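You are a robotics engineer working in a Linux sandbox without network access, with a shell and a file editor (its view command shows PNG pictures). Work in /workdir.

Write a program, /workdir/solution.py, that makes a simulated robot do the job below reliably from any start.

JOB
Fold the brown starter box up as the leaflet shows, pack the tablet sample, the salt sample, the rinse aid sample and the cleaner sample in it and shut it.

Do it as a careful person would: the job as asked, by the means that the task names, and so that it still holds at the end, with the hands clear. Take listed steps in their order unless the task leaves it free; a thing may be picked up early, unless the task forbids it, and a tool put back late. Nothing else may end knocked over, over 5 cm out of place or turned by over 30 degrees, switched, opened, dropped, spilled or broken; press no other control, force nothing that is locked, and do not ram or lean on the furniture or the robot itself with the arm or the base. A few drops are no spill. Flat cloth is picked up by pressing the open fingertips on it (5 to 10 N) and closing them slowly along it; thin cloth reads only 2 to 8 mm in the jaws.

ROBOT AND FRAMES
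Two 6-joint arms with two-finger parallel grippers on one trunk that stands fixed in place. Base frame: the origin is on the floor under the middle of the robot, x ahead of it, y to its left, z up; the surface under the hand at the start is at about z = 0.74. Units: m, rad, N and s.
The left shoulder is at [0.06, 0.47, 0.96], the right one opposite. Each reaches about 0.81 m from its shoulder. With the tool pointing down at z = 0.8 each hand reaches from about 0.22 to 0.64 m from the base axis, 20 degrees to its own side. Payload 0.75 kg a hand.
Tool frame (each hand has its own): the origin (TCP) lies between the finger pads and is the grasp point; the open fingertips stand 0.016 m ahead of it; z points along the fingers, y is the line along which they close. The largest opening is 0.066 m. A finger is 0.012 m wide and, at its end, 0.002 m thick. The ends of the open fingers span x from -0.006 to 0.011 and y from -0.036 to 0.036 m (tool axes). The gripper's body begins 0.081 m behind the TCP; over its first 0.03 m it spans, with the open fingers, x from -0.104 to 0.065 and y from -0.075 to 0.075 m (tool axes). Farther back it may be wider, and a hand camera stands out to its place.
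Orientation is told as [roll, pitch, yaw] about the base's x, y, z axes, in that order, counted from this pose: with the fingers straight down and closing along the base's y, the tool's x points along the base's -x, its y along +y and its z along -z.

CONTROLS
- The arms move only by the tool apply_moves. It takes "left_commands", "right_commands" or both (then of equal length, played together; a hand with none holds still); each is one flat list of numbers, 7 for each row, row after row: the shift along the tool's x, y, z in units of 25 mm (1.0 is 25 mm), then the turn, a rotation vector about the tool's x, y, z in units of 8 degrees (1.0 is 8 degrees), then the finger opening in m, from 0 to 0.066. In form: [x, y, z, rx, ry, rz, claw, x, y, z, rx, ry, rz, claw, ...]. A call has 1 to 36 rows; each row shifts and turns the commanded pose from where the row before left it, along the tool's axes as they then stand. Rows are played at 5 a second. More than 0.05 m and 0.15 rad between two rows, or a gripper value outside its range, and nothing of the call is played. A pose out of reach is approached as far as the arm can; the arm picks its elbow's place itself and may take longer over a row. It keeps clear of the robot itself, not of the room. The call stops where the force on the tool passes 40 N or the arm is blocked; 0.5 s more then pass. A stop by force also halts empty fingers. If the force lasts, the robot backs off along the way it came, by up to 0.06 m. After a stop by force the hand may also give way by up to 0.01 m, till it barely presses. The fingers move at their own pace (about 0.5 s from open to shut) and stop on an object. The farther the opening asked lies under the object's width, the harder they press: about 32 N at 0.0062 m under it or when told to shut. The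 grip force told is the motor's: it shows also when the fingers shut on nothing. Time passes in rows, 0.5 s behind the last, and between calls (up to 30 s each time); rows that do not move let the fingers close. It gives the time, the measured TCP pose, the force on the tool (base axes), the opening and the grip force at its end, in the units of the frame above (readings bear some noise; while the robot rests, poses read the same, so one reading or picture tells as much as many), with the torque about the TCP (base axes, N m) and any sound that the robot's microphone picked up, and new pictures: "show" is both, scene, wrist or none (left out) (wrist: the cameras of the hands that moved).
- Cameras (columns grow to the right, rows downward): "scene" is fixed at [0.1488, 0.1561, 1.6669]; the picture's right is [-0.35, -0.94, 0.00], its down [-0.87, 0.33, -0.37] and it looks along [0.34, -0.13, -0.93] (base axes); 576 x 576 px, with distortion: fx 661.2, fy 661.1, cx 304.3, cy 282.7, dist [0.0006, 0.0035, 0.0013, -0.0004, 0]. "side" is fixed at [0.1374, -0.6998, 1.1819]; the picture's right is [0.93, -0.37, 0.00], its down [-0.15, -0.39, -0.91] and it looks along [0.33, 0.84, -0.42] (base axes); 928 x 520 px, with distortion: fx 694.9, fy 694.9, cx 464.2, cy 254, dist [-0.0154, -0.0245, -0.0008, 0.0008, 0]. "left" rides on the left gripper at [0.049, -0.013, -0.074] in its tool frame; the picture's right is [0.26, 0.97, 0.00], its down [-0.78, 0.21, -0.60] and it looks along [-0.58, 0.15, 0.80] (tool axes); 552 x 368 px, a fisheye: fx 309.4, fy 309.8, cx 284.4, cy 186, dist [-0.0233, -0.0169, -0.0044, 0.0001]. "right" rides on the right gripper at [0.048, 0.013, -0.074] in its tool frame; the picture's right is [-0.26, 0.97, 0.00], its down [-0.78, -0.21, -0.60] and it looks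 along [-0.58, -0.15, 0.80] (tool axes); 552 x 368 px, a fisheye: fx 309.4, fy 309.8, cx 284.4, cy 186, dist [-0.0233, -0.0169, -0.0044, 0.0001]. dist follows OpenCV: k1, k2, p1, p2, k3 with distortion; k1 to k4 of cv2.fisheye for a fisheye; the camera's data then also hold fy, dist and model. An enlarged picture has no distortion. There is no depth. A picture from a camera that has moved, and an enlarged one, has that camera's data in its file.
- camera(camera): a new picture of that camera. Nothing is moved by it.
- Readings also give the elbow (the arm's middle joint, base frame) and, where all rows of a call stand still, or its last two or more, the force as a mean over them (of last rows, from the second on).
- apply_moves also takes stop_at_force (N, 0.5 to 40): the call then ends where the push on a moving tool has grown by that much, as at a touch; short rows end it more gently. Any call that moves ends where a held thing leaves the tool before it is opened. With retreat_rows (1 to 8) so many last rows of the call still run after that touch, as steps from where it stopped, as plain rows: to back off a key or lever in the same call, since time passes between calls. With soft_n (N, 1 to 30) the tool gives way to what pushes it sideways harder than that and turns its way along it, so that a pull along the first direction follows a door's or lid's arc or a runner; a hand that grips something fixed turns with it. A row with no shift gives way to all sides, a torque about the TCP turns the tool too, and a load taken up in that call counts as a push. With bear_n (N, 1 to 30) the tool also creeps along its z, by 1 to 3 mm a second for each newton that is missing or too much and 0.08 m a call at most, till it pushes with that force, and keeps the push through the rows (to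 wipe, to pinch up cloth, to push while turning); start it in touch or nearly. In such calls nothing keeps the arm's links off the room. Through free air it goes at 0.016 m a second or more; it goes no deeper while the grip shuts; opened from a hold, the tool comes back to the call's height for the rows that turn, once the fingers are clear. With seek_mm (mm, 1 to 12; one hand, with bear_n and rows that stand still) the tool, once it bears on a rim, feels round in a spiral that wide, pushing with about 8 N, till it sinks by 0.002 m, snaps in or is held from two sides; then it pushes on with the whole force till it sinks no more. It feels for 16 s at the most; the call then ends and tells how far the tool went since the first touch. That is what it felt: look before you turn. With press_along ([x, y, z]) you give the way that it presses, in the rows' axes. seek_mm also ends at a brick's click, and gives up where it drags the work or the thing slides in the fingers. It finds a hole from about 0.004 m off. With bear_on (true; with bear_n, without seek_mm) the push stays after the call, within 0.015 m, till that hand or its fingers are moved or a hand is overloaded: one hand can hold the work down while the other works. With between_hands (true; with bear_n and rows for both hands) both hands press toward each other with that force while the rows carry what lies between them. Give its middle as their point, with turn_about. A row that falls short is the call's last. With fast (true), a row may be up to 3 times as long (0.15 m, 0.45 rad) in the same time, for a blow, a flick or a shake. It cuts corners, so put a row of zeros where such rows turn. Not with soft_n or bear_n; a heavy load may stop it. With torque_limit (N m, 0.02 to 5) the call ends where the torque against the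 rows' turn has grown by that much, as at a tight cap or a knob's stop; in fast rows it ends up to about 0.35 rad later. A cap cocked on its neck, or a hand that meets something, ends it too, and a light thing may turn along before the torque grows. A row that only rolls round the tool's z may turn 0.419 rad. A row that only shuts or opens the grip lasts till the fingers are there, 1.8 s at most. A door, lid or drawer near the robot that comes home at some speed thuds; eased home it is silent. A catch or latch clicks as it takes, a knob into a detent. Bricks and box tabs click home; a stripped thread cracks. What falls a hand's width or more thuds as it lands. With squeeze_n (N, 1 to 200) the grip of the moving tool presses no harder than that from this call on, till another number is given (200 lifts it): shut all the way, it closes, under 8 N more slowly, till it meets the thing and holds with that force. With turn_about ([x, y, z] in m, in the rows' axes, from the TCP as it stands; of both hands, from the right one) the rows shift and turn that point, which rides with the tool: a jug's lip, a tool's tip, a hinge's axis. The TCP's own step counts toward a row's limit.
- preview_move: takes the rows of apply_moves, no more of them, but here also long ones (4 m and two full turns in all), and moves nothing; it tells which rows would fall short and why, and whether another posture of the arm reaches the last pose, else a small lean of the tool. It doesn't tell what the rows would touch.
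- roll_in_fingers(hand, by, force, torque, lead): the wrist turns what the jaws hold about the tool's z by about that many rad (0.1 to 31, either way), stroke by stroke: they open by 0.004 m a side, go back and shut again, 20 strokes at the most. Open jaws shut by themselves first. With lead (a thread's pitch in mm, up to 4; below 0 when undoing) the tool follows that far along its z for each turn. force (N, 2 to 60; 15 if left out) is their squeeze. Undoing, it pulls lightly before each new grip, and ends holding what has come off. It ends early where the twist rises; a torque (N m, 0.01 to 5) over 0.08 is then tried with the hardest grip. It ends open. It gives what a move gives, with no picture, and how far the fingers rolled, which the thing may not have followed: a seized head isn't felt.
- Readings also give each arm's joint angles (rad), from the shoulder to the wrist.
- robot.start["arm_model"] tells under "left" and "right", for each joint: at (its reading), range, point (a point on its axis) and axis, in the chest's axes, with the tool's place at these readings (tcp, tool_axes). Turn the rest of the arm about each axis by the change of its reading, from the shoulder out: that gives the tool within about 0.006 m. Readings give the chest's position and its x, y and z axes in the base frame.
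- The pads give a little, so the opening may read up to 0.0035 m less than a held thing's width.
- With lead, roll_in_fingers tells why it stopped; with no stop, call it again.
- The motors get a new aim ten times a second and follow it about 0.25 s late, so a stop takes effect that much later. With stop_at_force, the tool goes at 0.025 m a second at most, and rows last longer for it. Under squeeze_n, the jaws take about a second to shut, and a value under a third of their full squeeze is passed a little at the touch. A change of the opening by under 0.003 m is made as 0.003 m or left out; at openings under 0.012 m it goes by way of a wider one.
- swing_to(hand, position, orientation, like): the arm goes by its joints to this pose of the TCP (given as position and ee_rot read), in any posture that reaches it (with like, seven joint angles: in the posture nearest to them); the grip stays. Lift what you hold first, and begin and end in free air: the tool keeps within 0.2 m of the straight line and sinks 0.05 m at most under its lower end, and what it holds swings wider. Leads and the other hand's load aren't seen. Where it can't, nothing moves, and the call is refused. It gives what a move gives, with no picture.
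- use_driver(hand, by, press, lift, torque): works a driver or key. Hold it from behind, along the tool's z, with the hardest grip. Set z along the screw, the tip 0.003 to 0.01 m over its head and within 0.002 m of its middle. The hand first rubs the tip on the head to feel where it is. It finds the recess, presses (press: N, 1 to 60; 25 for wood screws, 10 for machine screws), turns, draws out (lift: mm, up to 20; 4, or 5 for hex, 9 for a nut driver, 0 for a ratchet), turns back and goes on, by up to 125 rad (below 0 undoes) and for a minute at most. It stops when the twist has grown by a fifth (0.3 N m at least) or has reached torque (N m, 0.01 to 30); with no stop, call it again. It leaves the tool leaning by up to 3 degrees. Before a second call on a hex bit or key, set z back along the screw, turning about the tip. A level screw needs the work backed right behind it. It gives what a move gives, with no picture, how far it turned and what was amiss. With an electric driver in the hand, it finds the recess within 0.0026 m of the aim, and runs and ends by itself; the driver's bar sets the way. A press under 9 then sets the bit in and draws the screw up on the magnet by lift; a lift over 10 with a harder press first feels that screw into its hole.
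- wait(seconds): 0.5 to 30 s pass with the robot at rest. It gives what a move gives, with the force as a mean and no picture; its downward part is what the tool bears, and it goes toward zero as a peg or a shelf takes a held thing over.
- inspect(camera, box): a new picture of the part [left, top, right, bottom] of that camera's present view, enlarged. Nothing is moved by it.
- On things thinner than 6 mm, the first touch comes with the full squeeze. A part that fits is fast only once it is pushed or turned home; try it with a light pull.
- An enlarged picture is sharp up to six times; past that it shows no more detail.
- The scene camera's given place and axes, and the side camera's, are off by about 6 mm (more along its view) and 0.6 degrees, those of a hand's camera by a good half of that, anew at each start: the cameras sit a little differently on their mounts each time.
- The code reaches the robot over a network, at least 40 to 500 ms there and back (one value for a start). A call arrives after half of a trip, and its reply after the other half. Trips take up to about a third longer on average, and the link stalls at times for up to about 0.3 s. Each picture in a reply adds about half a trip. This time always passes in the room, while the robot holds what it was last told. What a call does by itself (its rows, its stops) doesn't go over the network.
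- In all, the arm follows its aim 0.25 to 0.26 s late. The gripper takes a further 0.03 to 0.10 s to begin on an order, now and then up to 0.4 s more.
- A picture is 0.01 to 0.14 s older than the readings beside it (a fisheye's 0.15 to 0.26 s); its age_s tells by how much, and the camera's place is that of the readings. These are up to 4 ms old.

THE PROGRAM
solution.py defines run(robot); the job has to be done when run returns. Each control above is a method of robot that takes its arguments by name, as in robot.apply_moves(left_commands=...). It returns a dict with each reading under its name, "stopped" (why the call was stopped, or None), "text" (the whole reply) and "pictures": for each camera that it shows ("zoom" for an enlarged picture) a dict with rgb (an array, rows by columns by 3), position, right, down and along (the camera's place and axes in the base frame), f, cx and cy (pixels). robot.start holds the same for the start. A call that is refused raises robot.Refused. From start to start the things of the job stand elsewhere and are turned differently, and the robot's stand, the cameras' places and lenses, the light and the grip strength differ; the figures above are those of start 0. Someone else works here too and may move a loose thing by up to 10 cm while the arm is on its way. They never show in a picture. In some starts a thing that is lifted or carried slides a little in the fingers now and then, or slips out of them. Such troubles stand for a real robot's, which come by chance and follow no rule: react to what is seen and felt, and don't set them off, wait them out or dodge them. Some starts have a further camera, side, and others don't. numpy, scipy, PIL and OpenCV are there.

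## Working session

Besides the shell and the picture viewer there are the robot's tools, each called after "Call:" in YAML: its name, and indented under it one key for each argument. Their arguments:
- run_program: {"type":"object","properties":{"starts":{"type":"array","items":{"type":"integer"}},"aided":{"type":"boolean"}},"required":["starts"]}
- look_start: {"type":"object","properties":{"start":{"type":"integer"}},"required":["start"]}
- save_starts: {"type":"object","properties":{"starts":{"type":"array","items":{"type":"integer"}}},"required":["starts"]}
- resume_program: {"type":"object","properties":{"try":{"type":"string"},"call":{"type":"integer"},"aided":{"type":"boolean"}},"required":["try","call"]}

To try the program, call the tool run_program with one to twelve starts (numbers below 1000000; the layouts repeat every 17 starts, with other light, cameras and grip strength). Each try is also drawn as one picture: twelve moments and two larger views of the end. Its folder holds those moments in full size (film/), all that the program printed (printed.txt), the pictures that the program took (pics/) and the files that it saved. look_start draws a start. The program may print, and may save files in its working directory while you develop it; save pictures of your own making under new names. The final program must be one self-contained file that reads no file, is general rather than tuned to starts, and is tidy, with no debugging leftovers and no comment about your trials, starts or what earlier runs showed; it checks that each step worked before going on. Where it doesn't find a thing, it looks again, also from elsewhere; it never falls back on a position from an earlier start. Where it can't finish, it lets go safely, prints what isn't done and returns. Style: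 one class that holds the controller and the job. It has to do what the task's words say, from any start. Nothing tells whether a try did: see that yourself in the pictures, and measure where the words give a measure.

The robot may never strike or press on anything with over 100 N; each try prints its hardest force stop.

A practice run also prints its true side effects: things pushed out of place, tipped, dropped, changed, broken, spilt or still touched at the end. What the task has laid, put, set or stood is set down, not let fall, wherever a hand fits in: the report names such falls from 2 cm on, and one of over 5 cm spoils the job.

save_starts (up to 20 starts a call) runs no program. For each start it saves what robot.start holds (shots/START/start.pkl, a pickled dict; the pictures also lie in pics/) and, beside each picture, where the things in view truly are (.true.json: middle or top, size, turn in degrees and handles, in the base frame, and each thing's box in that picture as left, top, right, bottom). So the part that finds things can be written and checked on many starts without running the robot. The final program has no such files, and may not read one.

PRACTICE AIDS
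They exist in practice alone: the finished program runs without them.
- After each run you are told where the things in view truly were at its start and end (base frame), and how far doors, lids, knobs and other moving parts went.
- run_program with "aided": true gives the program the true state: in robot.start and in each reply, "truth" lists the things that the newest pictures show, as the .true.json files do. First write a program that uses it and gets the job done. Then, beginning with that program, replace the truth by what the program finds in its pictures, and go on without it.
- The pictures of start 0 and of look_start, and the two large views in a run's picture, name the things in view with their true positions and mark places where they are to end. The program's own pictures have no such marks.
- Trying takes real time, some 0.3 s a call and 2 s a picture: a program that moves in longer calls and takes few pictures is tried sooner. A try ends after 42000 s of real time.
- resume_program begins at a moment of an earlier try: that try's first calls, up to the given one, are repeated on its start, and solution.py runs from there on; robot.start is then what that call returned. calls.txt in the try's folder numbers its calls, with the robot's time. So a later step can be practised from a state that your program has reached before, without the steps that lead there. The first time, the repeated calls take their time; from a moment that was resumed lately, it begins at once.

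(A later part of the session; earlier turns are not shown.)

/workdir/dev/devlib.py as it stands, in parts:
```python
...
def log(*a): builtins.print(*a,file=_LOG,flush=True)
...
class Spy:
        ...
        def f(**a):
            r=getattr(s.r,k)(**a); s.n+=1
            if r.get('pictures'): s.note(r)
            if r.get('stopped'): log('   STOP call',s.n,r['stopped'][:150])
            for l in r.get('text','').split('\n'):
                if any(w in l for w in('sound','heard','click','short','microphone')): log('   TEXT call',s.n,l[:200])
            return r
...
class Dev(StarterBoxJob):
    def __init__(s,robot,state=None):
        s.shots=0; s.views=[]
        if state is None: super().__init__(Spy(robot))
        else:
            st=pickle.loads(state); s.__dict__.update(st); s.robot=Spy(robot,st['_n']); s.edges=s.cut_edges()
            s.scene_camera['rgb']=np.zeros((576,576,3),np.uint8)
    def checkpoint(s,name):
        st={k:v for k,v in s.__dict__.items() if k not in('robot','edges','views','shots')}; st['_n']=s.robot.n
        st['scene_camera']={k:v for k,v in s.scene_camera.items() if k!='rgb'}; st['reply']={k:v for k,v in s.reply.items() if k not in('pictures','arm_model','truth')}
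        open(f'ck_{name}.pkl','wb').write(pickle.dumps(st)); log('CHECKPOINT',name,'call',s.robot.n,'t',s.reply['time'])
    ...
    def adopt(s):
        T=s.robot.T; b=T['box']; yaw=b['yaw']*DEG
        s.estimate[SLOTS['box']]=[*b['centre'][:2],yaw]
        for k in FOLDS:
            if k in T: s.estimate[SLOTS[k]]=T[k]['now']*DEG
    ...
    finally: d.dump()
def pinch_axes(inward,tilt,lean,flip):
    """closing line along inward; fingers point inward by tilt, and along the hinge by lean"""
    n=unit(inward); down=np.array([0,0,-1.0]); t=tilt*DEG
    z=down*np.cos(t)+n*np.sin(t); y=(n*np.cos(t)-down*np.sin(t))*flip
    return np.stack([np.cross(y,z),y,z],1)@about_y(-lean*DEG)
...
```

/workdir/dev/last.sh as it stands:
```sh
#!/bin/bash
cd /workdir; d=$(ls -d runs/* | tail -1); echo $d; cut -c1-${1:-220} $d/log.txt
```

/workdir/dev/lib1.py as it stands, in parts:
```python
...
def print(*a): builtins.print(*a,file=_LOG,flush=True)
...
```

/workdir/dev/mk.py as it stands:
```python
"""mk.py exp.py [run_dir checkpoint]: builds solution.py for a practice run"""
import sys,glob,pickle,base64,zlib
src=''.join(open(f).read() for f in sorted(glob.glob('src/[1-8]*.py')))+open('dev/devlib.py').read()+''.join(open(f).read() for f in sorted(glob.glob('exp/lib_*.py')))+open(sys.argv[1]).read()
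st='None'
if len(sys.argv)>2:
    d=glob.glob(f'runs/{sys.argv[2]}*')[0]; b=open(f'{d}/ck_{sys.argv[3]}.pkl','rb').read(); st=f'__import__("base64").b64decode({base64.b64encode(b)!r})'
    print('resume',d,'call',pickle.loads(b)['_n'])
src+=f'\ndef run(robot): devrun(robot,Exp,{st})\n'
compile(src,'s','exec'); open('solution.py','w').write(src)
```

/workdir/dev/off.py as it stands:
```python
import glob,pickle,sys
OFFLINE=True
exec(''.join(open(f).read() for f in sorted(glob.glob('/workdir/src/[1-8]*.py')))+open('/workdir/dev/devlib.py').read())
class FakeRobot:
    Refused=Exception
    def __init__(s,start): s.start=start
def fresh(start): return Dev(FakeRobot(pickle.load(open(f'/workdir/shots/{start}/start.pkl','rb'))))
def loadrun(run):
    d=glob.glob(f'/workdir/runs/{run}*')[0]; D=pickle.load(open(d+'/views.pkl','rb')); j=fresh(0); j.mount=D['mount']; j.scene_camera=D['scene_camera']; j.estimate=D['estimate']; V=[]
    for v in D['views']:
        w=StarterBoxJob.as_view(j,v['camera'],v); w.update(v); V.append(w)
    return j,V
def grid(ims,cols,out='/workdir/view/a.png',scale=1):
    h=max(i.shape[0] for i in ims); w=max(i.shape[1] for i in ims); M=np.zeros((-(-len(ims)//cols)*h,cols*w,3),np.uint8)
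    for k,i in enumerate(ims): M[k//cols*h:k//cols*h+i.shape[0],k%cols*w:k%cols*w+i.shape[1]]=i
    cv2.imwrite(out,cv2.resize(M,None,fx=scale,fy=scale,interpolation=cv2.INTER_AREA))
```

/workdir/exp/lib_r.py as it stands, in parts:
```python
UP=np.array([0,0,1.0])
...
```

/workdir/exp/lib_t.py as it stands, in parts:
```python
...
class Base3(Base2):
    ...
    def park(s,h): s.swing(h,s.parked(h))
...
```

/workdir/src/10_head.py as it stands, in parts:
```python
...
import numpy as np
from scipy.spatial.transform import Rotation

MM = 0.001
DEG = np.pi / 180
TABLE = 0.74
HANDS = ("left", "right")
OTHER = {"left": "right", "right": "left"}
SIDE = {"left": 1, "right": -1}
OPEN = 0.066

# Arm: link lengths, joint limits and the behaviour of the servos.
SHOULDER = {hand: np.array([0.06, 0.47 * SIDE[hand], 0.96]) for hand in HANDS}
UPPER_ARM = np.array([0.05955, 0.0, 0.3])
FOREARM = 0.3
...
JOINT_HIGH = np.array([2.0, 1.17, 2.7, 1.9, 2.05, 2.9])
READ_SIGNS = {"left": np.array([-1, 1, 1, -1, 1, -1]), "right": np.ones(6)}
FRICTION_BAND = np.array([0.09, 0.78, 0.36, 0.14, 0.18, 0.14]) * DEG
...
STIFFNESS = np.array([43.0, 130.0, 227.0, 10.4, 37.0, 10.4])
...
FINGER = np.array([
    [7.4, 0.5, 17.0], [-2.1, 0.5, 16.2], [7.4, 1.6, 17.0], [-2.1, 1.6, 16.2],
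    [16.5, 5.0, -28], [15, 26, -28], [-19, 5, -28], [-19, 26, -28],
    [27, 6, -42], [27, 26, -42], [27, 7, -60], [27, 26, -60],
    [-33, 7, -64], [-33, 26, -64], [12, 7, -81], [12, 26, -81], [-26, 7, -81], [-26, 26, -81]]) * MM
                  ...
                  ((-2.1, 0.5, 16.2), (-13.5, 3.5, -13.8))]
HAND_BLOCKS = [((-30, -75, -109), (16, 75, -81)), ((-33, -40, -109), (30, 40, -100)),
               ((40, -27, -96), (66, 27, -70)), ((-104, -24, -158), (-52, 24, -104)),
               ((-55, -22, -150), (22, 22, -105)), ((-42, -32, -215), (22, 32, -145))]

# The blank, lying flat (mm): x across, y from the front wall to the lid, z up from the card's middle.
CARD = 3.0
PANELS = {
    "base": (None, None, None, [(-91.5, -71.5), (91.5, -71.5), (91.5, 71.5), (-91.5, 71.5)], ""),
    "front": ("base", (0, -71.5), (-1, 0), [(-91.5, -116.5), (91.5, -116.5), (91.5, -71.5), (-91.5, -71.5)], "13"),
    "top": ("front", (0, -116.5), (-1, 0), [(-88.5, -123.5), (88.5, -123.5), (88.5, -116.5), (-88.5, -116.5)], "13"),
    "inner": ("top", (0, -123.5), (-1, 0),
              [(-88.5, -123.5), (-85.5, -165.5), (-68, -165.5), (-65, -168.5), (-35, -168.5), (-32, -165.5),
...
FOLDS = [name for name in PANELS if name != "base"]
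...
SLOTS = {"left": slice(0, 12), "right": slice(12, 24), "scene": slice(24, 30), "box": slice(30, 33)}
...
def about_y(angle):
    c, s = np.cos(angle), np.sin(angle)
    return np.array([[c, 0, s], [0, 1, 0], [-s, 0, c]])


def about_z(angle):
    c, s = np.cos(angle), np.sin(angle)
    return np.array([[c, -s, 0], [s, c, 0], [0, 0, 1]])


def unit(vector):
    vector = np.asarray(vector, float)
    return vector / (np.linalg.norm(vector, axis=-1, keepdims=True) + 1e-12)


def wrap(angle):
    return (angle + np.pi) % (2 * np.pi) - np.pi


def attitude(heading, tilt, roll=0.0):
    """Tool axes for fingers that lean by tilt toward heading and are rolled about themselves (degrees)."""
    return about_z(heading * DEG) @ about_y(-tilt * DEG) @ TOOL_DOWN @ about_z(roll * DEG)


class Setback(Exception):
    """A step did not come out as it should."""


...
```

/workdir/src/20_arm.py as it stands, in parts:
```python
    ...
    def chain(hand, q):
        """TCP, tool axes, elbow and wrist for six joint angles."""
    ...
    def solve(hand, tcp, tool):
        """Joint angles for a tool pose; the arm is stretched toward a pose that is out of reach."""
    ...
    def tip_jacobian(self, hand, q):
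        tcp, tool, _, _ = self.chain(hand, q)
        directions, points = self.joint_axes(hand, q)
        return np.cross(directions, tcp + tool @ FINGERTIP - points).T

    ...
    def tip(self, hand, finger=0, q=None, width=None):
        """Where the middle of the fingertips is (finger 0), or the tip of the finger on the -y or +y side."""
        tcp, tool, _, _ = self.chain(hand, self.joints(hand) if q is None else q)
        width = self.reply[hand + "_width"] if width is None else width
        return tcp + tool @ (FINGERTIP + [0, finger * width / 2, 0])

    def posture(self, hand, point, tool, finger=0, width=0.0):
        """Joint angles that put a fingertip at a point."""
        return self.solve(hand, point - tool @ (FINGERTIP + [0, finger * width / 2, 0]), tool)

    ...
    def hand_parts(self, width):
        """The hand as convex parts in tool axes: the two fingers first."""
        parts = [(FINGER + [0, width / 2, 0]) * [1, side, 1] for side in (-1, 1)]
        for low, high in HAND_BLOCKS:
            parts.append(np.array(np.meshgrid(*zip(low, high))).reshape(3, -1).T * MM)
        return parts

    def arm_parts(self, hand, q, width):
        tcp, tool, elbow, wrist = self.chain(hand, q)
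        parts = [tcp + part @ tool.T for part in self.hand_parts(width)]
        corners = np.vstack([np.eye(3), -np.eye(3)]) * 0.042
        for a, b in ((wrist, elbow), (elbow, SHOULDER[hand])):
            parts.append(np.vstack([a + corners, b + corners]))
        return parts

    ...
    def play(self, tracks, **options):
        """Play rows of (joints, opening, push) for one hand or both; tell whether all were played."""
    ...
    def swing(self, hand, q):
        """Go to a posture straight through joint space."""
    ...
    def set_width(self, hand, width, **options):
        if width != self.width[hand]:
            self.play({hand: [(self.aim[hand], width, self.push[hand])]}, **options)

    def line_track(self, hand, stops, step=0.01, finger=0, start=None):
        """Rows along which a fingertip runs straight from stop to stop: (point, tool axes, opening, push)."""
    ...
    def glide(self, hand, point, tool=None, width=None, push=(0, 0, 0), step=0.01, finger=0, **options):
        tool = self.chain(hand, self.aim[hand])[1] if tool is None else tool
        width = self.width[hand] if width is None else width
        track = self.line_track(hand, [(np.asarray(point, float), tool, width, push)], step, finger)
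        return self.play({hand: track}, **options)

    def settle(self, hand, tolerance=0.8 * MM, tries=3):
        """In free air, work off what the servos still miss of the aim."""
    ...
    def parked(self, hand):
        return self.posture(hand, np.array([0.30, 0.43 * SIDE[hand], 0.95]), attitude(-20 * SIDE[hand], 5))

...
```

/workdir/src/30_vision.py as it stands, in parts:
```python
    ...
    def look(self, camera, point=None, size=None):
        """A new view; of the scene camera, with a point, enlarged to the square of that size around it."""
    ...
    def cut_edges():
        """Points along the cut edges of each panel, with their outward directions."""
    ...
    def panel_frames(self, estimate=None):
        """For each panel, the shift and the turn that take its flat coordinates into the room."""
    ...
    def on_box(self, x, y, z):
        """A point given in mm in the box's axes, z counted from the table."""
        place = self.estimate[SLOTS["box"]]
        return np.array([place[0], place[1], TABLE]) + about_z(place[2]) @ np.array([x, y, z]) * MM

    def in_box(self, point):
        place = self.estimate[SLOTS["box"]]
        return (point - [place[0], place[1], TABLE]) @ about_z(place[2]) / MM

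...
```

View /workdir/start0/pics/000_side.png

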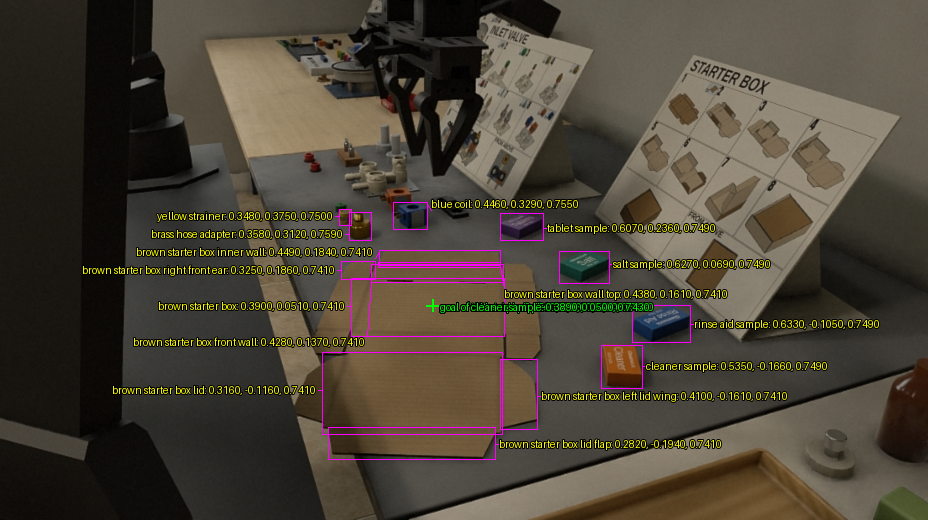

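View /workdir/start0/pics/000_scene.png

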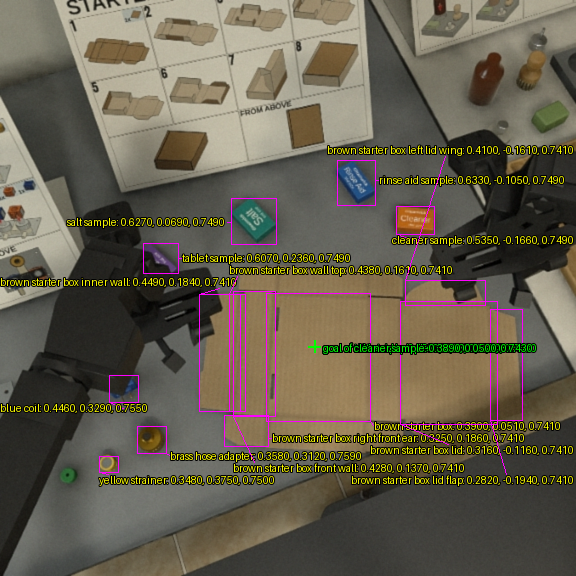

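```bash
cd /workdir; mkdir -p exp/old; mv exp/e[0-9]*.py exp/old/; cp exp/lib_*.py exp/old/; rm exp/lib_*.py
python3 - <<'E'
s=open('src/10_head.py').read()
s=s.replace("from scipy.spatial.transform import Rotation","from scipy.spatial import ConvexHull\nfrom scipy.spatial.transform import Rotation")
s=s.replace("OPEN = 0.066\n","OPEN = 0.066\nUP = np.array([0.0, 0.0, 1.0])\nFREE = np.zeros(3)\nHOVER = 0.11\n")
s=s.replace("READ_SIGNS =","EASY_LOW = np.array([-110, -60, 42, -100, 22, -150]) * DEG\nEASY_HIGH = np.array([110, 60, 150, 100, 112, 150]) * DEG\nTRUNK_FRONT, TRUNK_TOP = 0.172, 0.895\nREAD_SIGNS =")
s=s.replace("HAND_BLOCKS = [((","FINGER_FACES = ConvexHull(FINGER).equations\nHAND_BLOCKS = np.array([((").replace("((-42, -32, -215), (22, 32, -145))]","((-42, -32, -215), (22, 32, -145))]) * MM")
s=s.replace("\n               ((40, -27","\n                        ((40, -27").replace("\n               ((-55, -22","\n                        ((-55, -22")
s+='''        self.grids = self.panel_grids()
'''
s=s.replace('''class Setback''','''def straddling(inward, tilt, lean, flip):
    """Tool axes for jaws that close across a crease. The fingers point inward by tilt and along it by lean."""
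    z = inward * np.sin(tilt * DEG) - UP * np.cos(tilt * DEG)
    y = (inward * np.cos(tilt * DEG) + UP * np.sin(tilt * DEG)) * flip
    return np.stack([np.cross(y, z), y, z], 1) @ about_y(-lean * DEG)


class Setback''')
open('src/10_head.py','w').write(s)
s=open('src/20_arm.py').read()
s=s.replace(".reshape(3, -1).T * MM)",".reshape(3, -1).T)")
open('src/20_arm.py','w').write(s)
s=open('dev/devlib.py').read()
s=s.replace("s.edges=s.cut_edges()","s.edges=s.cut_edges(); s.grids=s.panel_grids()").replace("('robot','edges',","('robot','edges','grids',")
s=s[:s.index('def pinch_axes')]
open('dev/devlib.py','w').write(s)
E
cat > src/25_plan.py <<'E'

    def trace(self, hand, stops, finger=0, step=0.005, most=5.0, extra=FREE):
        """Lead a fingertip from stop to stop against a load; what it lags is made up by a push of at most so many N."""
        for point, tool, width, push in stops:
            self.glide(hand, point, tool, width, push + extra, step, finger)
            slope = self.tip_jacobian(hand, self.aim[hand])
            lag = point - self.tip(hand, finger, width=width)
            extra = extra + 0.7 * np.linalg.solve(slope / STIFFNESS @ slope.T, lag)
            extra = extra * min(1.0, most / (np.linalg.norm(extra) + 1e-9))
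        return extra

    def come_down(self, hand, stop, finger=0):
        """Swing to above a stop and lower the fingertip to it."""
        point, tool, width, _ = stop
        above = np.r_[point[:2], max(point[2] + 0.03, TABLE + HOVER)]
        self.set_width(hand, width)
        self.swing(hand, self.posture(hand, above, tool, finger, width))
        self.glide(hand, point, tool, finger=finger, step=0.012)

    def withdraw(self, hand, way=FREE):
        """Ease the push, then leave by a shift and upward, and park."""
        tool, width = self.chain(hand, self.aim[hand])[1], self.width[hand]
        here = self.tip(hand, 0, self.aim[hand], width)
        clear = here + way + UP * 0.004
        above = np.r_[clear[:2], max(clear[2] + 0.03, TABLE + HOVER)]
        track = [(self.aim[hand], width, self.push[hand] * share) for share in (0.5, 0.0)]
        track += self.line_track(hand, [(clear, tool, width, FREE), (above, tool, width, FREE)], 0.012, start=track[-1])
        self.play({hand: track})
        self.swing(hand, self.parked(hand))

    # ------------------------------------------------------------------ keeping clear

    @staticmethod
    def panel_grids():
        """Points all over each panel."""
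        grids = {}
        for name, (_, _, _, corners, _) in PANELS.items():
            corners = np.array(corners, np.float32)
            spans = [np.linspace(low, high, 2 + int((high - low) / 8)) for low, high in zip(corners.min(0), corners.max(0))]
            grids[name] = np.array([(x, y, 0) for x in spans[0] for y in spans[1]
                                    if cv2.pointPolygonTest(corners, (float(x), float(y)), True) > -0.5]) * MM
        return grids

    def card_points(self, skip=()):
        """Points on those panels that stand up from the table."""
        points = np.vstack([shift + self.grids[name] @ axes.T
                            for name, (shift, axes) in self.panel_frames().items() if name not in skip])
        return points[points[:, 2] > TABLE + 0.007]

    def arm_points(self, hand, poses):
        """Points all over an arm in some poses of (joints, opening)."""
        shares = np.array([0.0, 0.25, 0.5])[:, None, None, None]
        points = np.vstack([(part[:, None] * shares + part * (1 - shares)).reshape(-1, 3)
                            for q, width in poses for part in self.arm_parts(hand, q, width)[:-1]])
        return np.unique(np.round(points / 0.008), axis=0) * 0.008

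    def gap(self, hand, q, width, points):
        """About how far a hand is from the nearest of some points."""
        tcp, tool, _, _ = self.chain(hand, q)
        local = (points - tcp) @ tool
        local = local[np.linalg.norm(local + [0, 0, 0.1], axis=1) < 0.16]
        if not len(local):
            return 0.04
        local[:, 1] = np.abs(local[:, 1])
        fingers = ((local - [0, width / 2, 0]) @ FINGER_FACES[:, :3].T + FINGER_FACES[:, 3]).max(1).min()
        blocks = np.maximum(HAND_BLOCKS[:, 0] - local[:, None], local[:, None] - HAND_BLOCKS[:, 1]).max(2).min()
        return min(fingers, blocks)

    def crowding(self, hand, q, width, card, arm):
        """By how many mm a hand lacks room from the table, the trunk, points on the card and points on the other arm."""
        tcp, tool, _, _ = self.chain(hand, q)
        body = tcp + np.vstack([part[4:] if len(part) > 8 else part for part in self.hand_parts(width)]) @ tool.T
        lacks = [TABLE + 0.012 - body[:, 2].min(),
                 0.008 + np.minimum(TRUNK_FRONT - body[:, 0], TRUNK_TOP - body[:, 2]).max(),
                 0.006 - self.gap(hand, q, width, card), 0.022 - self.gap(hand, q, width, arm)]
        return np.maximum(lacks, 0) / MM

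    @staticmethod
    def strain(q):
        """By how many degrees joints come too near their ends."""
        excess = np.maximum(np.maximum(EASY_LOW - q, q - EASY_HIGH), 0).sum() / DEG
        return excess + excess ** 2 / 10

    def choose(self, hand, options, finger=0, card=None, arm=None):
        """Of options (cost, stops), the stops that the arm reaches best and with room to spare, and their poses."""
        card, arm = (np.zeros((0, 3)) if points is None else points for points in (card, arm))
        rated = []
        for cost, stops in options:
            keys = [stops[i] for i in np.unique(np.linspace(0, len(stops) - 1, 5).round().astype(int))]
            poses = [(self.posture(hand, point, tool, finger, width), width) for point, tool, width, _ in keys]
            rated.append((cost + max(self.strain(q) for q, _ in poses), stops, poses))
        best = (np.inf,)
        for cost, stops, poses in sorted(rated, key=lambda entry: entry[0]):
            if cost >= best[0]:
                break
            lacks = np.max([self.crowding(hand, q, width, card, arm) for q, width in poses], 0)
            if cost + 2 * lacks.sum() < best[0]:
                best = cost + 2 * lacks.sum(), stops, poses, lacks
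        self.note_choice(hand, *best)
        return best[1:3]

    def note_choice(self, hand, cost, stops, poses, lacks):
        pass

    def bearing(self, hand, point):
        """The heading from a shoulder to a point, in degrees."""
        return np.arctan2(*(point - SHOULDER[hand])[1::-1]) / DEG

    def hold_down(self, hand, spots, poses, force=11.0, skip=()):
        """Press the card on the table with both open fingertips, clear of the other hand in the given poses."""
        options = []
        for cost, spot in spots:
            point = self.on_box(*spot, CARD)
            for veer in range(-90, 91, 15):
                for tilt in range(0, 46, 5):
                    tool = attitude(self.bearing(hand, point) + veer, tilt)
                    corner = UP * abs(tool[2] @ [4.8, 0, 0.4]) * MM
                    options.append((cost + abs(veer) / 30 + abs(tilt - 20) / 10, [(point + corner, tool, OPEN, FREE)]))
        stops, _ = self.choose(hand, options, 0, self.card_points(skip), self.arm_points(OTHER[hand], poses))
        point, tool, _, _ = stops[0]
        self.come_down(hand, (point + UP * 0.008, tool, OPEN, FREE))
        self.settle(hand, 1.5 * MM)
        self.play({hand: [(self.posture(hand, point + UP * height, tool), OPEN, -UP * force * share)
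                          for height, share in ((0.004, 0), (0.001, 0), (0, 0.15), (0, 0.4), (0, 0.7), (0, 1))]})
E
cat > src/40_fold.py <<'E'

    # ------------------------------------------------------------------ folding

    def near(self):
        """The sign of the box's x on the side toward the robot."""
        return 1 if np.cos(self.yaw()) < 0 else -1

    def front_hand(self):
        return "left" if self.near() > 0 else "right"

    def lid_hand(self):
        return OTHER[self.front_hand()]

    def angle(self, name):
        return self.estimate[SLOTS[name]][0] / DEG

    def crease(self, name, along):
        """A point on a panel's crease, with the level direction from the panel toward it."""
        _, pivot, axis, _, _ = PANELS[name]
        spot = np.where(np.array(axis) == 0, pivot, along)
        return self.on_box(*spot, CARD / 2), about_z(self.yaw()) @ np.array([-axis[1], axis[0], 0.0]) * -1

    def drag(self, goal, spots):
        """Slide the box to a place (x, y, yaw) with one shut fingertip of each hand."""
        start = self.estimate[SLOTS["box"]].copy()
        change = np.r_[goal[:2] - start[:2], wrap(goal[2] - start[2])]
        press, tools, poses = -UP * 3.0, {}, {hand: [(self.aim[hand], 0.0)] for hand in HANDS}

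        def at(share, spot):
            x, y, yaw = start + change * share
            return np.array([x, y, TABLE]) + about_z(yaw) @ np.array([*spot, CARD + 0.5]) * MM

        for hand, spot in spots.items():
            options = [(abs(tilt - 15) / 10 + abs(roll) / 45,
                        [(at(share, spot), attitude(self.bearing(hand, at(0.5, spot)), tilt, roll), 0.0, FREE)
                         for share in (0, 1)]) for tilt in range(5, 41, 5) for roll in range(-90, 91, 45)]
            arm = self.arm_points(OTHER[hand], poses[OTHER[hand]][:1])
            stops, poses[hand] = self.choose(hand, [(cost, stops) for cost, stops in options], 0, None, arm)
            point, tools[hand], _, _ = stops[0]
            self.come_down(hand, (point + UP * 0.008, tools[hand], 0.0, FREE))
            self.settle(hand, 1.5 * MM)
            self.play({hand: self.line_track(hand, [(point + UP * 0.002, tools[hand], 0.0, FREE),
                                                    (point, tools[hand], 0.0, press)], 0.003)})
        offset = {hand: (self.tip(hand) - at(0, spot)) * [1, 1, 0] for hand, spot in spots.items()}
        count = 2 + int(max(np.linalg.norm(at(1, spot) - at(0, spot)) for spot in spots.values()) / 0.005)
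        self.play({hand: [(self.posture(hand, at(share, spot) + offset[hand], tools[hand]), 0.0, press)
                          for share in np.linspace(0, 1, count)[1:]] for hand, spot in spots.items()})
        for _ in range(3):
            miss = {hand: (at(1, spot) + offset[hand] - self.tip(hand)) * [1, 1, 0] for hand, spot in spots.items()}
            if max(np.linalg.norm(value) for value in miss.values()) < 0.003:
                break
            self.play({hand: self.line_track(hand, [(self.tip(hand, 0, self.aim[hand]) + miss[hand], tools[hand], 0.0,
                                                     press)], 0.003) for hand in spots})
        self.play({hand: self.line_track(hand, [(self.tip(hand), tools[hand], 0.0, press)], 0.004) for hand in spots})
        for hand in spots:
            self.withdraw(hand)
        self.estimate[SLOTS["box"]] = start + change

    def lifting_stops(self, hinge, inward, edge, tool, last):
        """Stops at which the flat of the outer finger takes a raised edge along, up to the angle last."""
        reach = edge - hinge
        length, first = np.linalg.norm(reach), np.arctan2(reach[2], -reach @ inward) / DEG
        down = unit(tool[:, 2] - np.cross(inward, UP) * (np.cross(inward, UP) @ tool[:, 2]))
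        below = min(0.012, (edge[2] - TABLE - 0.003 - abs(tool[2] @ [0.0048, 0, 0.0004])) / -down[2])
        stops = [(edge + down * below - inward * 0.007, tool, OPEN, FREE), (edge + down * below, tool, OPEN, inward * 2)]
        for angle in np.linspace(first, last, 2 + int((last - first) / 20))[1:]:
            outward, forward = self.swept(inward, angle)
            stops.append((hinge + outward * length + down * below, tool, OPEN, forward * 1.5 - outward * 1.5))
        return stops

    @staticmethod
    def swept(inward, angle):
        """Along a panel that is folded by an angle, and the way that it moves on."""
        c, s = np.cos(angle * DEG), np.sin(angle * DEG)
        return UP * s - inward * c, UP * c + inward * s

    def fold_over(self, hand, name, along, length, peak, spots, dwell=8.0):
        """Lift a cracked panel and press it far over, so that it stands upright when it has sprung back."""
        hinge, inward = self.crease(name, along)
        edge = hinge + self.swept(inward, self.angle(name))[0] * length
        options = []
        for flip in (1, -1):
            for tilt in (22, 16, 10):
                for lean in range(-40, 41, 4):
                    tool = straddling(inward, tilt, lean, flip)
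                    stops = self.lifting_stops(hinge, inward, edge, tool, max(70, self.angle(name) + 5))
                    for angle in (95, 120, peak - 10, peak, peak):
                        outward, forward = self.swept(inward, angle)
                        stops.append((hinge + outward * (length - 0.012) - forward * 0.003,
                                      straddling(inward, min(tilt, 10), lean, flip), OPEN, forward * 2.0))
                    options.append(((22 - tilt) / 3 + abs(lean) / 12, flip, stops))
        flip = min(options, key=lambda entry: entry[0] + max(
            self.strain(self.posture(hand, stop[0], stop[1], -entry[1], OPEN)) for stop in entry[2][::8])
            + abs(self.posture(hand, *entry[2][0][:2])[5]))[1]
        skip = [other for other in FOLDS if name in (other, PANELS[other][0])]
        stops, poses = self.choose(hand, [(cost, stops) for cost, side, stops in options if side == flip], -flip,
                                   self.card_points(skip))
        self.hold_down(OTHER[hand], spots, poses)
        self.come_down(hand, stops[0], -flip)
        self.settle(hand)
        self.trace(hand, stops[1:], -flip)
        self.reply = self.robot.wait(seconds=dwell)
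        self.withdraw(hand, UP * 0.025 - inward * 0.02)
        self.withdraw(OTHER[hand])

    def fold_ear(self, hand, name, spots, peak=130, dwell=4.0):
        """Push an ear of an upright side wall far round into the box."""
        sign, end = (1 if name.endswith("+") else -1), (-1 if name.startswith("ear") else 1)
        shift, axes = self.panel_frames()[PANELS[name][0]]

        def arc(angle, radius=33):
            c, s = np.cos(angle * DEG), np.sin(angle * DEG)
            return shift + axes @ np.array([sign * 122.5, end * (68 + radius * c), radius * s]) * MM, \
                axes @ np.array([0, -end * s, c])

        first = self.angle(name)
        way = [(arc(first - 32, 42)[0], FREE)]
        way += [(arc(angle)[0], arc(angle)[1] * 0.6) for angle in np.linspace(first + 5, peak, 6)]
        way.append(way[-1])
        heading = self.bearing(hand, way[3][0])
        options = [(abs(tilt - 10) / 5 + abs(veer) / 30 + abs(roll) / 45,
                    [(point, attitude(heading + veer, tilt, roll), 0.0, push) for point, push in way])
                   for tilt in range(0, 36, 5) for veer in (-60, -30, 0, 30, 60) for roll in range(-90, 91, 45)]
        stops, poses = self.choose(hand, options, 0, self.card_points([name]))
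        self.hold_down(OTHER[hand], spots, poses)
        self.come_down(hand, stops[0])
        self.trace(hand, stops[1:], most=3.0)
        self.reply = self.robot.wait(seconds=dwell)
        self.withdraw(hand, arc(peak - 40)[0] - arc(peak)[0])
        self.withdraw(OTHER[hand])
E
cat > exp/lib_a.py <<'E'
class Base(Dev):
    verbose=True
    def note_choice(s,hand,cost,stops,poses,lacks):
        t=stops[0][1]; log('  choice',hand,'cost %.0f'%cost,'lacks',lacks.round(0),'at',s.in_box(stops[0][0]).round(0),'z',(t[:,2]@about_z(s.yaw())).round(2),'q',np.degrees(poses[0][0]).round(0))
    def peek(s,P=None,size=.2):
        s.look('scene',s.on_box(0,0,0) if P is None else P,size); f=s.robot.fresh
        return {k:round(x['now']) for k,x in f.items() if 'now' in x and abs(x['now'])>1.5}
    def trace(s,hand,stops,finger=0,step=.005,most=5.0,extra=FREE):
        for st in stops:
            extra=super().trace(hand,[st],finger,step,most,extra)
            if s.verbose: log('    ',s.in_box(st[0]).round(0),'lag',((st[0]-s.tip(hand,finger))@about_z(s.yaw())/MM).round(0),'x',(extra@about_z(s.yaw())).round(1),'w%.0f'%(s.reply[hand+'_width']*1e3),s.peek(st[0]) if s.verbose>1 else '')
        return extra
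    def withdraw(s,hand,way=FREE):
        if np.any(way): log('   held',s.peek(s.tip(hand)))
        super().withdraw(hand,way)
    def survey(s,z=120,ys=(-70,150),tag=''):
        for h,y in zip((s.front_hand(),s.lid_hand()),ys):
            p=s.on_box(0,y,z); s.swing(h,s.posture(h,p,attitude(s.bearing(h,p),30)))
        s.robot.wait(seconds=.5)
        for c in('left','right'): s.look(c)
        for h in HANDS: s.swing(h,s.parked(h))
        s.look('scene',s.on_box(0,59,0),.5); s.adopt()
        log('STATE',tag,'t%.0f'%s.reply['time'],{k:round(s.robot.T[k]['now']) for k in FOLDS if k in s.robot.T and abs(s.robot.T[k]['now'])>1},s.robot.T['box']['centre'][:2],s.robot.T['box']['yaw'])
E
cat > exp/f1.py <<'E'
class Exp(Base):
    def main(s):
        s.verbose=2; F,B=s.front_hand(),s.lid_hand(); s.survey()
        s.fold_over(F,'side-',-35,.045,148,[(abs(y+10)/8+abs(x-30)/30,(x,y)) for x in(0,25,50) for y in(-20,0,20,40)])
        s.survey(); s.drag(np.array([.395,0.03,np.pi]),{F:(0,-30),B:(0,170)}); s.survey(); s.checkpoint('sides')
        s.verbose=1
        for h,n in((F,'ear-'),(F,'ear+'),(B,'rear-'),(B,'rear+')):
            e=-1 if h==F else 1
            s.fold_ear(h,n,[(abs(y)/20+abs(x)/30,(x,-e*y)) for x in(-25,0,25) for y in(0,20,40)]); s.survey(tag=n); s.verbose=0
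        s.checkpoint('ears')
E
python3 - <<'E'
exec(open('/workdir/dev/off.py').read())
j=fresh(3); j.estimate[SLOTS['box']]=[.39,0,0]
for n in('side+','side-','front','flap','wing+'): print(n,[v.round(3) for v in j.crease(n,20)])
E
```

```text
side+ [array([0.48, 0.02, 0.74]), array([-1., -0., -0.])]
side- [array([0.3 , 0.02, 0.74]), array([ 1., -0., -0.])]
front [array([ 0.41, -0.07,  0.74]), array([-0.,  1., -0.])]
flap [array([0.41, 0.25, 0.74]), array([-0., -1., -0.])]
wing+ [array([0.48, 0.02, 0.74]), array([-1., -0., -0.])]
```

```bash
cd /workdir; python3 dev/mk.py exp/f1.py 026 far
```

```text
resume runs/026_start3 call 247
```

Call:
resume_program:
  try: "026_start3"
  call: 247
  aided: true

```text
start 3: the program ran to its end; ended at 658 s after 186 calls; force stops 0; side effects: none; picture: runs/030_start3/film.png
truly, at the start (base frame, m): brown starter box middle [0.395, -0.025, 0.741], turned 179.0 degrees; tablet sample middle [0.606, -0.083, 0.749], turned 175.0 degrees; brown starter box inside top [0.395, -0.026, 0.743], turned 179.0 degrees; salt sample middle [0.604, 0.042, 0.749], turned -166.0 degrees; rinse aid sample middle [0.677, -0.167, 0.749], turned -104.0 degrees; cleaner sample middle [0.595, -0.258, 0.749], turned 136.0 degrees; brown starter box front wall middle [0.396, 0.07, 0.741], turned to -0.0 degrees (shut 90.0, open 0.0); brown starter box wall top middle [0.396, 0.096, 0.741], turned to -0.0 degrees (shut 90.0, open 0.0); brown starter box right front ear middle [0.282, 0.074, 0.741], turned to -0.0 degrees (shut 90.0, open 0.0); brown starter box lid middle [0.392, -0.208, 0.741], turned to -0.0 degrees (shut 90.0, open 0.0); brown starter box inner wall middle [0.397, 0.121, 0.741], turned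 to 0.0 degrees (shut 90.0, open 0.0); brown starter box right side middle [0.28, -0.023, 0.741], turned to 0.0 degrees (shut 90.0, open 0.0); brown starter box lid flap middle [0.391, -0.292, 0.741], turned to 0.0 degrees (shut 90.0, open 0.0); brown starter box right lid wing middle [0.288, -0.209, 0.741], turned to 0.0 degrees (shut 90.0, open 0.0); brown starter box back wall middle [0.393, -0.119, 0.741], turned to -0.0 degrees (shut 90.0, open 0.0); brass hose adapter middle [0.358, 0.212, 0.759], turned -90.0 degrees
truly, at the end (base frame, m): brown starter box middle [0.402, 0.022, 0.742], turned -180.0 degrees; tablet sample middle [0.606, -0.083, 0.749], turned 175.0 degrees; brown starter box inside top [0.402, 0.02, 0.743], turned -180.0 degrees; salt sample middle [0.604, 0.042, 0.749], turned -166.0 degrees; rinse aid sample middle [0.677, -0.167, 0.749], turned -104.0 degrees; cleaner sample middle [0.595, -0.258, 0.749], turned 136.0 degrees; green flow restrictor middle [0.353, 0.33, 0.746], turned -90.0 degrees; inlet valve body middle [0.452, 0.44, 0.765], turned -90.0 degrees; yellow strainer middle [0.348, 0.275, 0.75], turned -90.0 degrees; orange coil middle [0.446, 0.311, 0.755], turned -95.0 degrees; bamboo tray middle [0.423, -0.563, 0.751], turned -90.0 degrees; steel plunger middle [0.433, 0.588, 0.765], turned -90.0 degrees; brass hose adapter middle [0.358, 0.213, 0.759], turned -90.0 degrees; brown starter box lid flap middle [0.403, -0.246, 0.742], turned to 0.2 degrees (shut 90.0, open 0.0); plunger block middle [0.433, 0.61, 0.748], turned -90.0 degrees; blue coil middle [0.446, 0.229, 0.755], turned -83.0 degrees
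truly, parts that move: brown starter box front wall turns from 90 (shut) to 0 (open) degrees: -0 at the start, -9.9 to 1.6 on the way, 1 at the end; brown starter box wall top turns from 90 (shut) to 0 (open) degrees: -0 at the start, -0 to 2.7 on the way, 0.6 at the end; brown starter box right front ear turns from 90 (shut) to 0 (open) degrees: -0 at the start, -13.1 to 16.5 on the way, -1.6 at the end; brown starter box lid turns from 90 (shut) to 0 (open) degrees: -0 at the start, -0.1 to -0 on the way, -0 at the end; brown starter box inner wall turns from 90 (shut) to 0 (open) degrees: 0 at the start, 0 to 4.9 on the way, 0.5 at the end; brown starter box right side turns from 90 (shut) to 0 (open) degrees: 0 at the start, 0 to 127.5 on the way, 87.1 at the end; brown starter box lid flap turns from 90 (shut) to 0 (open) degrees: 0 at the start, 0 to 0.2 on the way, 0.2 at the end; brown starter box right lid wing turns from 90 (shut) to 0 (open) degrees: 0 at the start, 0 to 0.1 on the way, 0.1 at the end
```

```bash
cd /workdir; dev/last.sh 200
```

```text
runs/030_start3
STATE  t378 {'side+': 87, 'ear+': -13, 'rear+': -13, 'wing-': 20} [0.345, -0.003] -178.0
  choice left cost 3 lacks [0. 0. 0. 0.] at [-139.  -35.    6.] z [ 0.32  0.53 -0.79] q [-35.  59.  57. -42.  66.  65.]
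  choice right cost 3 lacks [0. 0. 0. 0.] at [25.  0.  6.] z [-0.01 -0.5  -0.87] q [ 54.  40.  96.  44.  25. -74.]
     [-132.  -35.    6.] lag [ 2.  1. -0.] x [ 0.4 -0.2  0.1] w66 {'side-': 17, 'side+': 87, 'rear+': -13, 'ear+': -13}
     [-127.  -35.   19.] lag [ 2.  1. -0.] x [ 0.7 -0.3  0.2] w66 {'side-': 36, 'side+': 87, 'rear+': -13, 'ear+': -13}
     [-117.  -35.   30.] lag [ 0.  1. -1.] x [ 0.5  0.1 -0.2] w66 {'side-': 57, 'side+': 87, 'rear+': -13, 'ear+': -13}
     [-104.  -35.   37.] lag [1. 2. 4.] x [ 0.8 -0.2  0.6] w66 {'side-': 75, 'side+': 87, 'rear+': -13, 'ear+': -13}
     [-92. -35.  35.] lag [ 1.  2. -1.] x [0.5 0.5 0. ] w66 {'side-': 96, 'side+': 87, 'rear+': -13, 'ear+': -13}
     [-78. -35.  32.] lag [1. 2. 0.] x [ 0.5  0.8 -0.1] w66 {'side-': 122, 'side+': 87, 'rear+': -13, 'ear+': -13}
     [-69. -35.  26.] lag [ 4.  2. -1.] x [ 0.7  1.1 -0.5] w66 {'side-': 134, 'side+': 87, 'rear+': -13, 'ear+': -13}
     [-65. -35.  22.] lag [ 8.  1. -4.] x [ 1.6  1.  -1.1] w66 {'side-': 137, 'side+': 87, 'ear-': -5, 'rear+': -13, 'ear+': -13, 'rear-': -5}
     [-65. -35.  22.] lag [ 6.  1. -3.] x [ 2.3  0.8 -1.5] w66 {'side-': 140, 'side+': 87, 'ear-': -11, 'rear+': -13, 'ear+': -13, 'rear-': -11}
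   held {'side-': 144, 'side+': 87, 'ear-': -21, 'rear+': -13, 'ear+': -13, 'rear-': -21}
STATE  t432 {'side+': 87, 'ear+': -13, 'rear+': -13, 'side-': 144, 'ear-': -8, 'rear-': -21, 'wing-': 20} [0.345, 0.0] -177.0
  choice left cost 0 lacks [0. 0. 0. 0.] at [ -0. -30.   3.] z [-0.14  0.22 -0.97] q [-58.  41.  89.   2.  35.  -5.]
  choice right cost 0 lacks [0. 0. 0. 0.] at [  0. 170.   3.] z [-0.13 -0.12 -0.98] q [ 46.  29. 112.  -0.  28.   1.]
STATE  t477 {'side+': 87, 'ear+': -13, 'rear+': -13, 'side-': 144, 'ear-': -8, 'rear-': -8, 'wing-': 20} [0.391, 0.025] -179.0
CHECKPOINT sides call 323 t 476.6
  choice left cost 12 lacks [0. 0. 3. 0.] at [ -82. -100.   41.] z [-0.56  0.14 -0.82] q [-47.  35. 101.  53.  24. -80.]
  choice right cost 4 lacks [0. 0. 0. 0.] at [-0. 40.  6.] z [-0.06 -0.5  -0.87] q [ 47.  44.  88.  38.  29. -67.]
     [ -67. -101.   21.] lag [-1.  1.  2.] x [-0.5  0.3  0. ] w0 
     [-59. -98.   9.] lag [-1. -2. -1.] x [-0.7  0.2 -0.1] w0 
     [-51. -89.  -1.] lag [ 5.  2. -6.] x [-0.9  1.  -2.2] w0 
     [-47. -75.  -6.] lag [ 14.   7. -11.] x [-0.5  1.3 -2.7] w0 
     [-48. -60.  -6.] lag [ 18.   9. -11.] x [ 0.2  1.3 -2.7] w0 
     [-52. -47.  -1.] lag [15. 15. -3.] x [ 0.3  1.9 -2.3] w0 
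     [-52. -47.  -1.] lag [15. 15. -3.] x [ 0.5  2.2 -2. ] w0 
   held {'ear-': -8, 'side-': 85, 'side+': 87, 'rear+': -13, 'rear-': -8}
STATE ear- t522 {'side+': 87, 'ear+': -13, 'rear+': -13, 'side-': 85, 'ear-': -8, 'rear-': -8, 'wing-': 20} [0.393, 0.027] -179.0
  choice left cost 0 lacks [0. 0. 0. 0.] at [123. -98.  31.] z [-0.1   0.14 -0.98] q [-60.  24. 116.   2.  31.  -8.]
  choice right cost 6 lacks [0. 0. 0. 0.] at [-0. 40.  7.] z [ 0.27 -0.65 -0.71] q [  39.   53.   76.   58.   54. -112.]
   held {'side+': 116, 'rear+': -13, 'rear-': -8, 'side-': 85}
STATE ear+ t565 {'side+': 87, 'ear+': -2, 'rear+': -13, 'side-': 85, 'ear-': -8, 'rear-': -8, 'wing-': 20} [0.4, 0.024] -180.0
  choice right cost 0 lacks [0. 0. 0. 0.] at [-121.  100.   30.] z [-0.12 -0.12 -0.98] q [40. 57. 50.  1. 63. -5.]
  choice left cost 6 lacks [0. 0. 0. 0.] at [ -0. -40.   7.] z [-0.12  0.7  -0.71] q [-39.  40. 106. -96.  28. 129.]
   held {'side-': 85, 'rear-': 6, 'side+': 87, 'ear-': -8}
STATE rear- t615 {'front': 1, 'side+': 87, 'ear+': -2, 'rear+': -13, 'side-': 85, 'ear-': -8, 'rear-': 6, 'wing-': 20} [0.401, 0.023] -180.0
  choice right cost 0 lacks [0. 0. 0. 0.] at [123.  98.  31.] z [-0.1  -0.14 -0.98] q [ 62.  30. 104.  -2.  36.   7.]
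  choice left cost 6 lacks [0. 0. 0. 0.] at [ -0. -40.   7.] z [ 0.24  0.66 -0.71] q [-34.  48.  87. -61.  51. 119.]
   held {'side+': 87, 'ear+': -2, 'side-': 85, 'ear-': -8}
STATE rear+ t658 {'side+': 87, 'ear+': -2, 'side-': 85, 'ear-': -8, 'rear-': 6, 'wing-': 20} [0.402, 0.022] -180.0
CHECKPOINT ears call 433 t 657.7
```

```bash
cd /workdir; python3 - <<'E'
s=open('src/25_plan.py').read()
s=s.replace('''        self.play({hand: track})
        self.swing(hand, self.parked(hand))
''','''        self.play({hand: track})
        self.park(hand)

    def park(self, hand):
        self.swing(hand, self.parked(hand))
''')
s=s.replace('''    def choose(self, hand, options, finger=0, card=None, arm=None):
        """Of options (cost, stops), the stops that the arm reaches best and with room to spare, and their poses."""''','''    def choose(self, hand, options, card=None, arm=None):
        """Of options (cost, finger, stops), the one that the arm reaches best and with room to spare, and its poses."""''')
s=s.replace("for cost, stops in options:\n            keys","for cost, finger, stops in options:\n            keys")
s=s.replace("for q, _ in poses), stops, poses))","for q, _ in poses), finger, stops, poses))")
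s=s.replace("            rated.append((cost + max(","            cost += np.abs(np.diff([q for q, _ in poses], axis=0)).max(initial=0) // 2 * 100\n            rated.append((cost + max(")
s=s.replace("for cost, stops, poses in sorted","for cost, finger, stops, poses in sorted").replace("best = cost + 2 * lacks.sum(), stops, poses, lacks","best = cost + 2 * lacks.sum(), finger, stops, poses, lacks").replace("return best[1:3]","return best[1:4]")
s=s.replace("def note_choice(self, hand, cost, stops","def note_choice(self, hand, cost, finger, stops")
s=s.replace("abs(tilt - 20) / 10, [(point","abs(tilt - 20) / 10, 0, [(point").replace("stops, _ = self.choose(hand, options, 0, self","_, stops, _ = self.choose(hand, options, self")
open('src/25_plan.py','w').write(s)
s=open('src/40_fold.py').read()
s=s.replace("options = [(abs(tilt - 15) / 10 + abs(roll) / 45,\n","options = [(abs(tilt - 15) / 10 + abs(roll) / 45, 0,\n")
s=s.replace("stops, poses[hand] = self.choose(hand, [(cost, stops) for cost, stops in options], 0, None, arm)","_, stops, poses[hand] = self.choose(hand, options, None, arm)")
a=s.index("                    options.append(((22 - tilt)"); b=s.index("    def fold_ear")
s=s[:a]+'''                    options.append(((22 - tilt) / 3 + abs(lean) / 12, -flip, stops))
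        skip = [other for other in FOLDS if name in (other, PANELS[other][0])]
        finger, stops, poses = self.choose(hand, options, self.card_points(skip))
        self.hold_down(OTHER[hand], spots, poses)
        self.come_down(hand, stops[0], finger)
        self.settle(hand)
        self.trace(hand, stops[1:], finger)
        self.reply = self.robot.wait(seconds=dwell)
        self.withdraw(hand, UP * 0.025 - inward * 0.02)
        self.withdraw(OTHER[hand])

    def fold_ear(self, hand, name, spots, peak=135, dwell=4.0):
        """Turn an ear far round into the box. It is pushed low down, lest its side wall give way instead."""
        sign, end = (1 if name.endswith("+") else -1), (-1 if name.startswith("ear") else 1)
        shift, axes = self.panel_frames()[PANELS[name][0]]
        outward, along = about_z(self.yaw()) @ [sign, 0, 0], about_z(self.yaw()) @ [0, end, 0]

        def stop(angle, way, flip, width, force):
            c, s = np.cos(angle * DEG), np.sin(angle * DEG)
            forward = axes @ [0, -end * s, c]
            point = shift + axes @ np.array([sign * 100, end * (68 + 44 * c), 44 * s]) * MM - forward * 0.002
            point[2] = max(point[2], TABLE + 0.011)
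            y = unit(np.cross(way, np.cross(UP, forward))) * flip
            return point, np.stack([np.cross(y, way), y, way], 1), width, forward * force

        first, options = self.angle(name), []
        for out in (6, 10, 14):
            for lean in (15, 20, 25, 30, 35):
                way = unit(-UP - outward * np.tan(out * DEG) - along * np.tan(lean * DEG))
                for flip in (1, -1):
                    stops = [stop(first - 16, way, flip, 0.04, 0), stop(first, way, flip, 0.025, 0.3)]
                    stops += [stop(angle, way, flip, 0.016, 0.8) for angle in (*np.linspace(first, peak, 7)[1:], peak)]
                    finger = -1 if stops[1][1][:, 1] @ outward < 0 else 1
                    options.append((abs(out - 10) / 3 + abs(lean - 25) / 5, finger, stops))
        finger, stops, poses = self.choose(hand, options, self.card_points([name, PANELS[name][0]]))
        self.hold_down(OTHER[hand], spots, poses)
        self.come_down(hand, stops[0], finger)
        self.trace(hand, stops[1:], finger, most=3.0)
        self.reply = self.robot.wait(seconds=dwell)
        self.glide(hand, *stops[-4][:2], width=0.02, finger=finger)
        self.withdraw(hand, -stops[-4][1][:, 2] * 0.04)
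        self.withdraw(OTHER[hand])
'''
open('src/40_fold.py','w').write(s)
s=open('exp/lib_a.py').read()
s=s.replace("hand,cost,stops,poses","hand,cost,finger,stops,poses")
s=s.replace('''    def survey(''','''    def park(s,hand):
        if s.in_box(s.tip(hand))[2]<140: s.peek(s.tip(hand)-UP*.09,.3); s.adopt()
        super().park(hand)
    def state(s,tag=''): log('STATE',tag,'t%.0f'%s.reply['time'],{k:round(s.angle(k)) for k in FOLDS if abs(s.angle(k))>1},s.estimate[SLOTS['box']].round(3).tolist())
    def survey(''').replace("        if np.any(way): log('   held',s.peek(s.tip(hand)))\n","")
s=s.replace("        return extra\n","        log('   held',s.peek(stops[-1][0])); return extra\n")
open('exp/lib_a.py','w').write(s)
E
cat > exp/f2.py <<'E'
class Exp(Base):
    def main(s):
        s.verbose=2; F,B=s.front_hand(),s.lid_hand(); s.estimate[SLOTS['side-']]=85*DEG; s.estimate[SLOTS['ear-']]=-8*DEG
        for h,n in((F,'ear-'),(F,'ear+'),(B,'rear-'),(B,'rear+')):
            e=-1 if h==F else 1
            s.fold_ear(h,n,[(abs(y)/20+abs(x)/30,(x,-e*y)) for x in(-25,0,25) for y in(0,20,40)]); s.state(n); s.verbose=0
        s.survey(); s.checkpoint('ears')
E
python3 dev/mk.py exp/f2.py 030 sides
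```

```text
resume runs/030_start3 call 323
```

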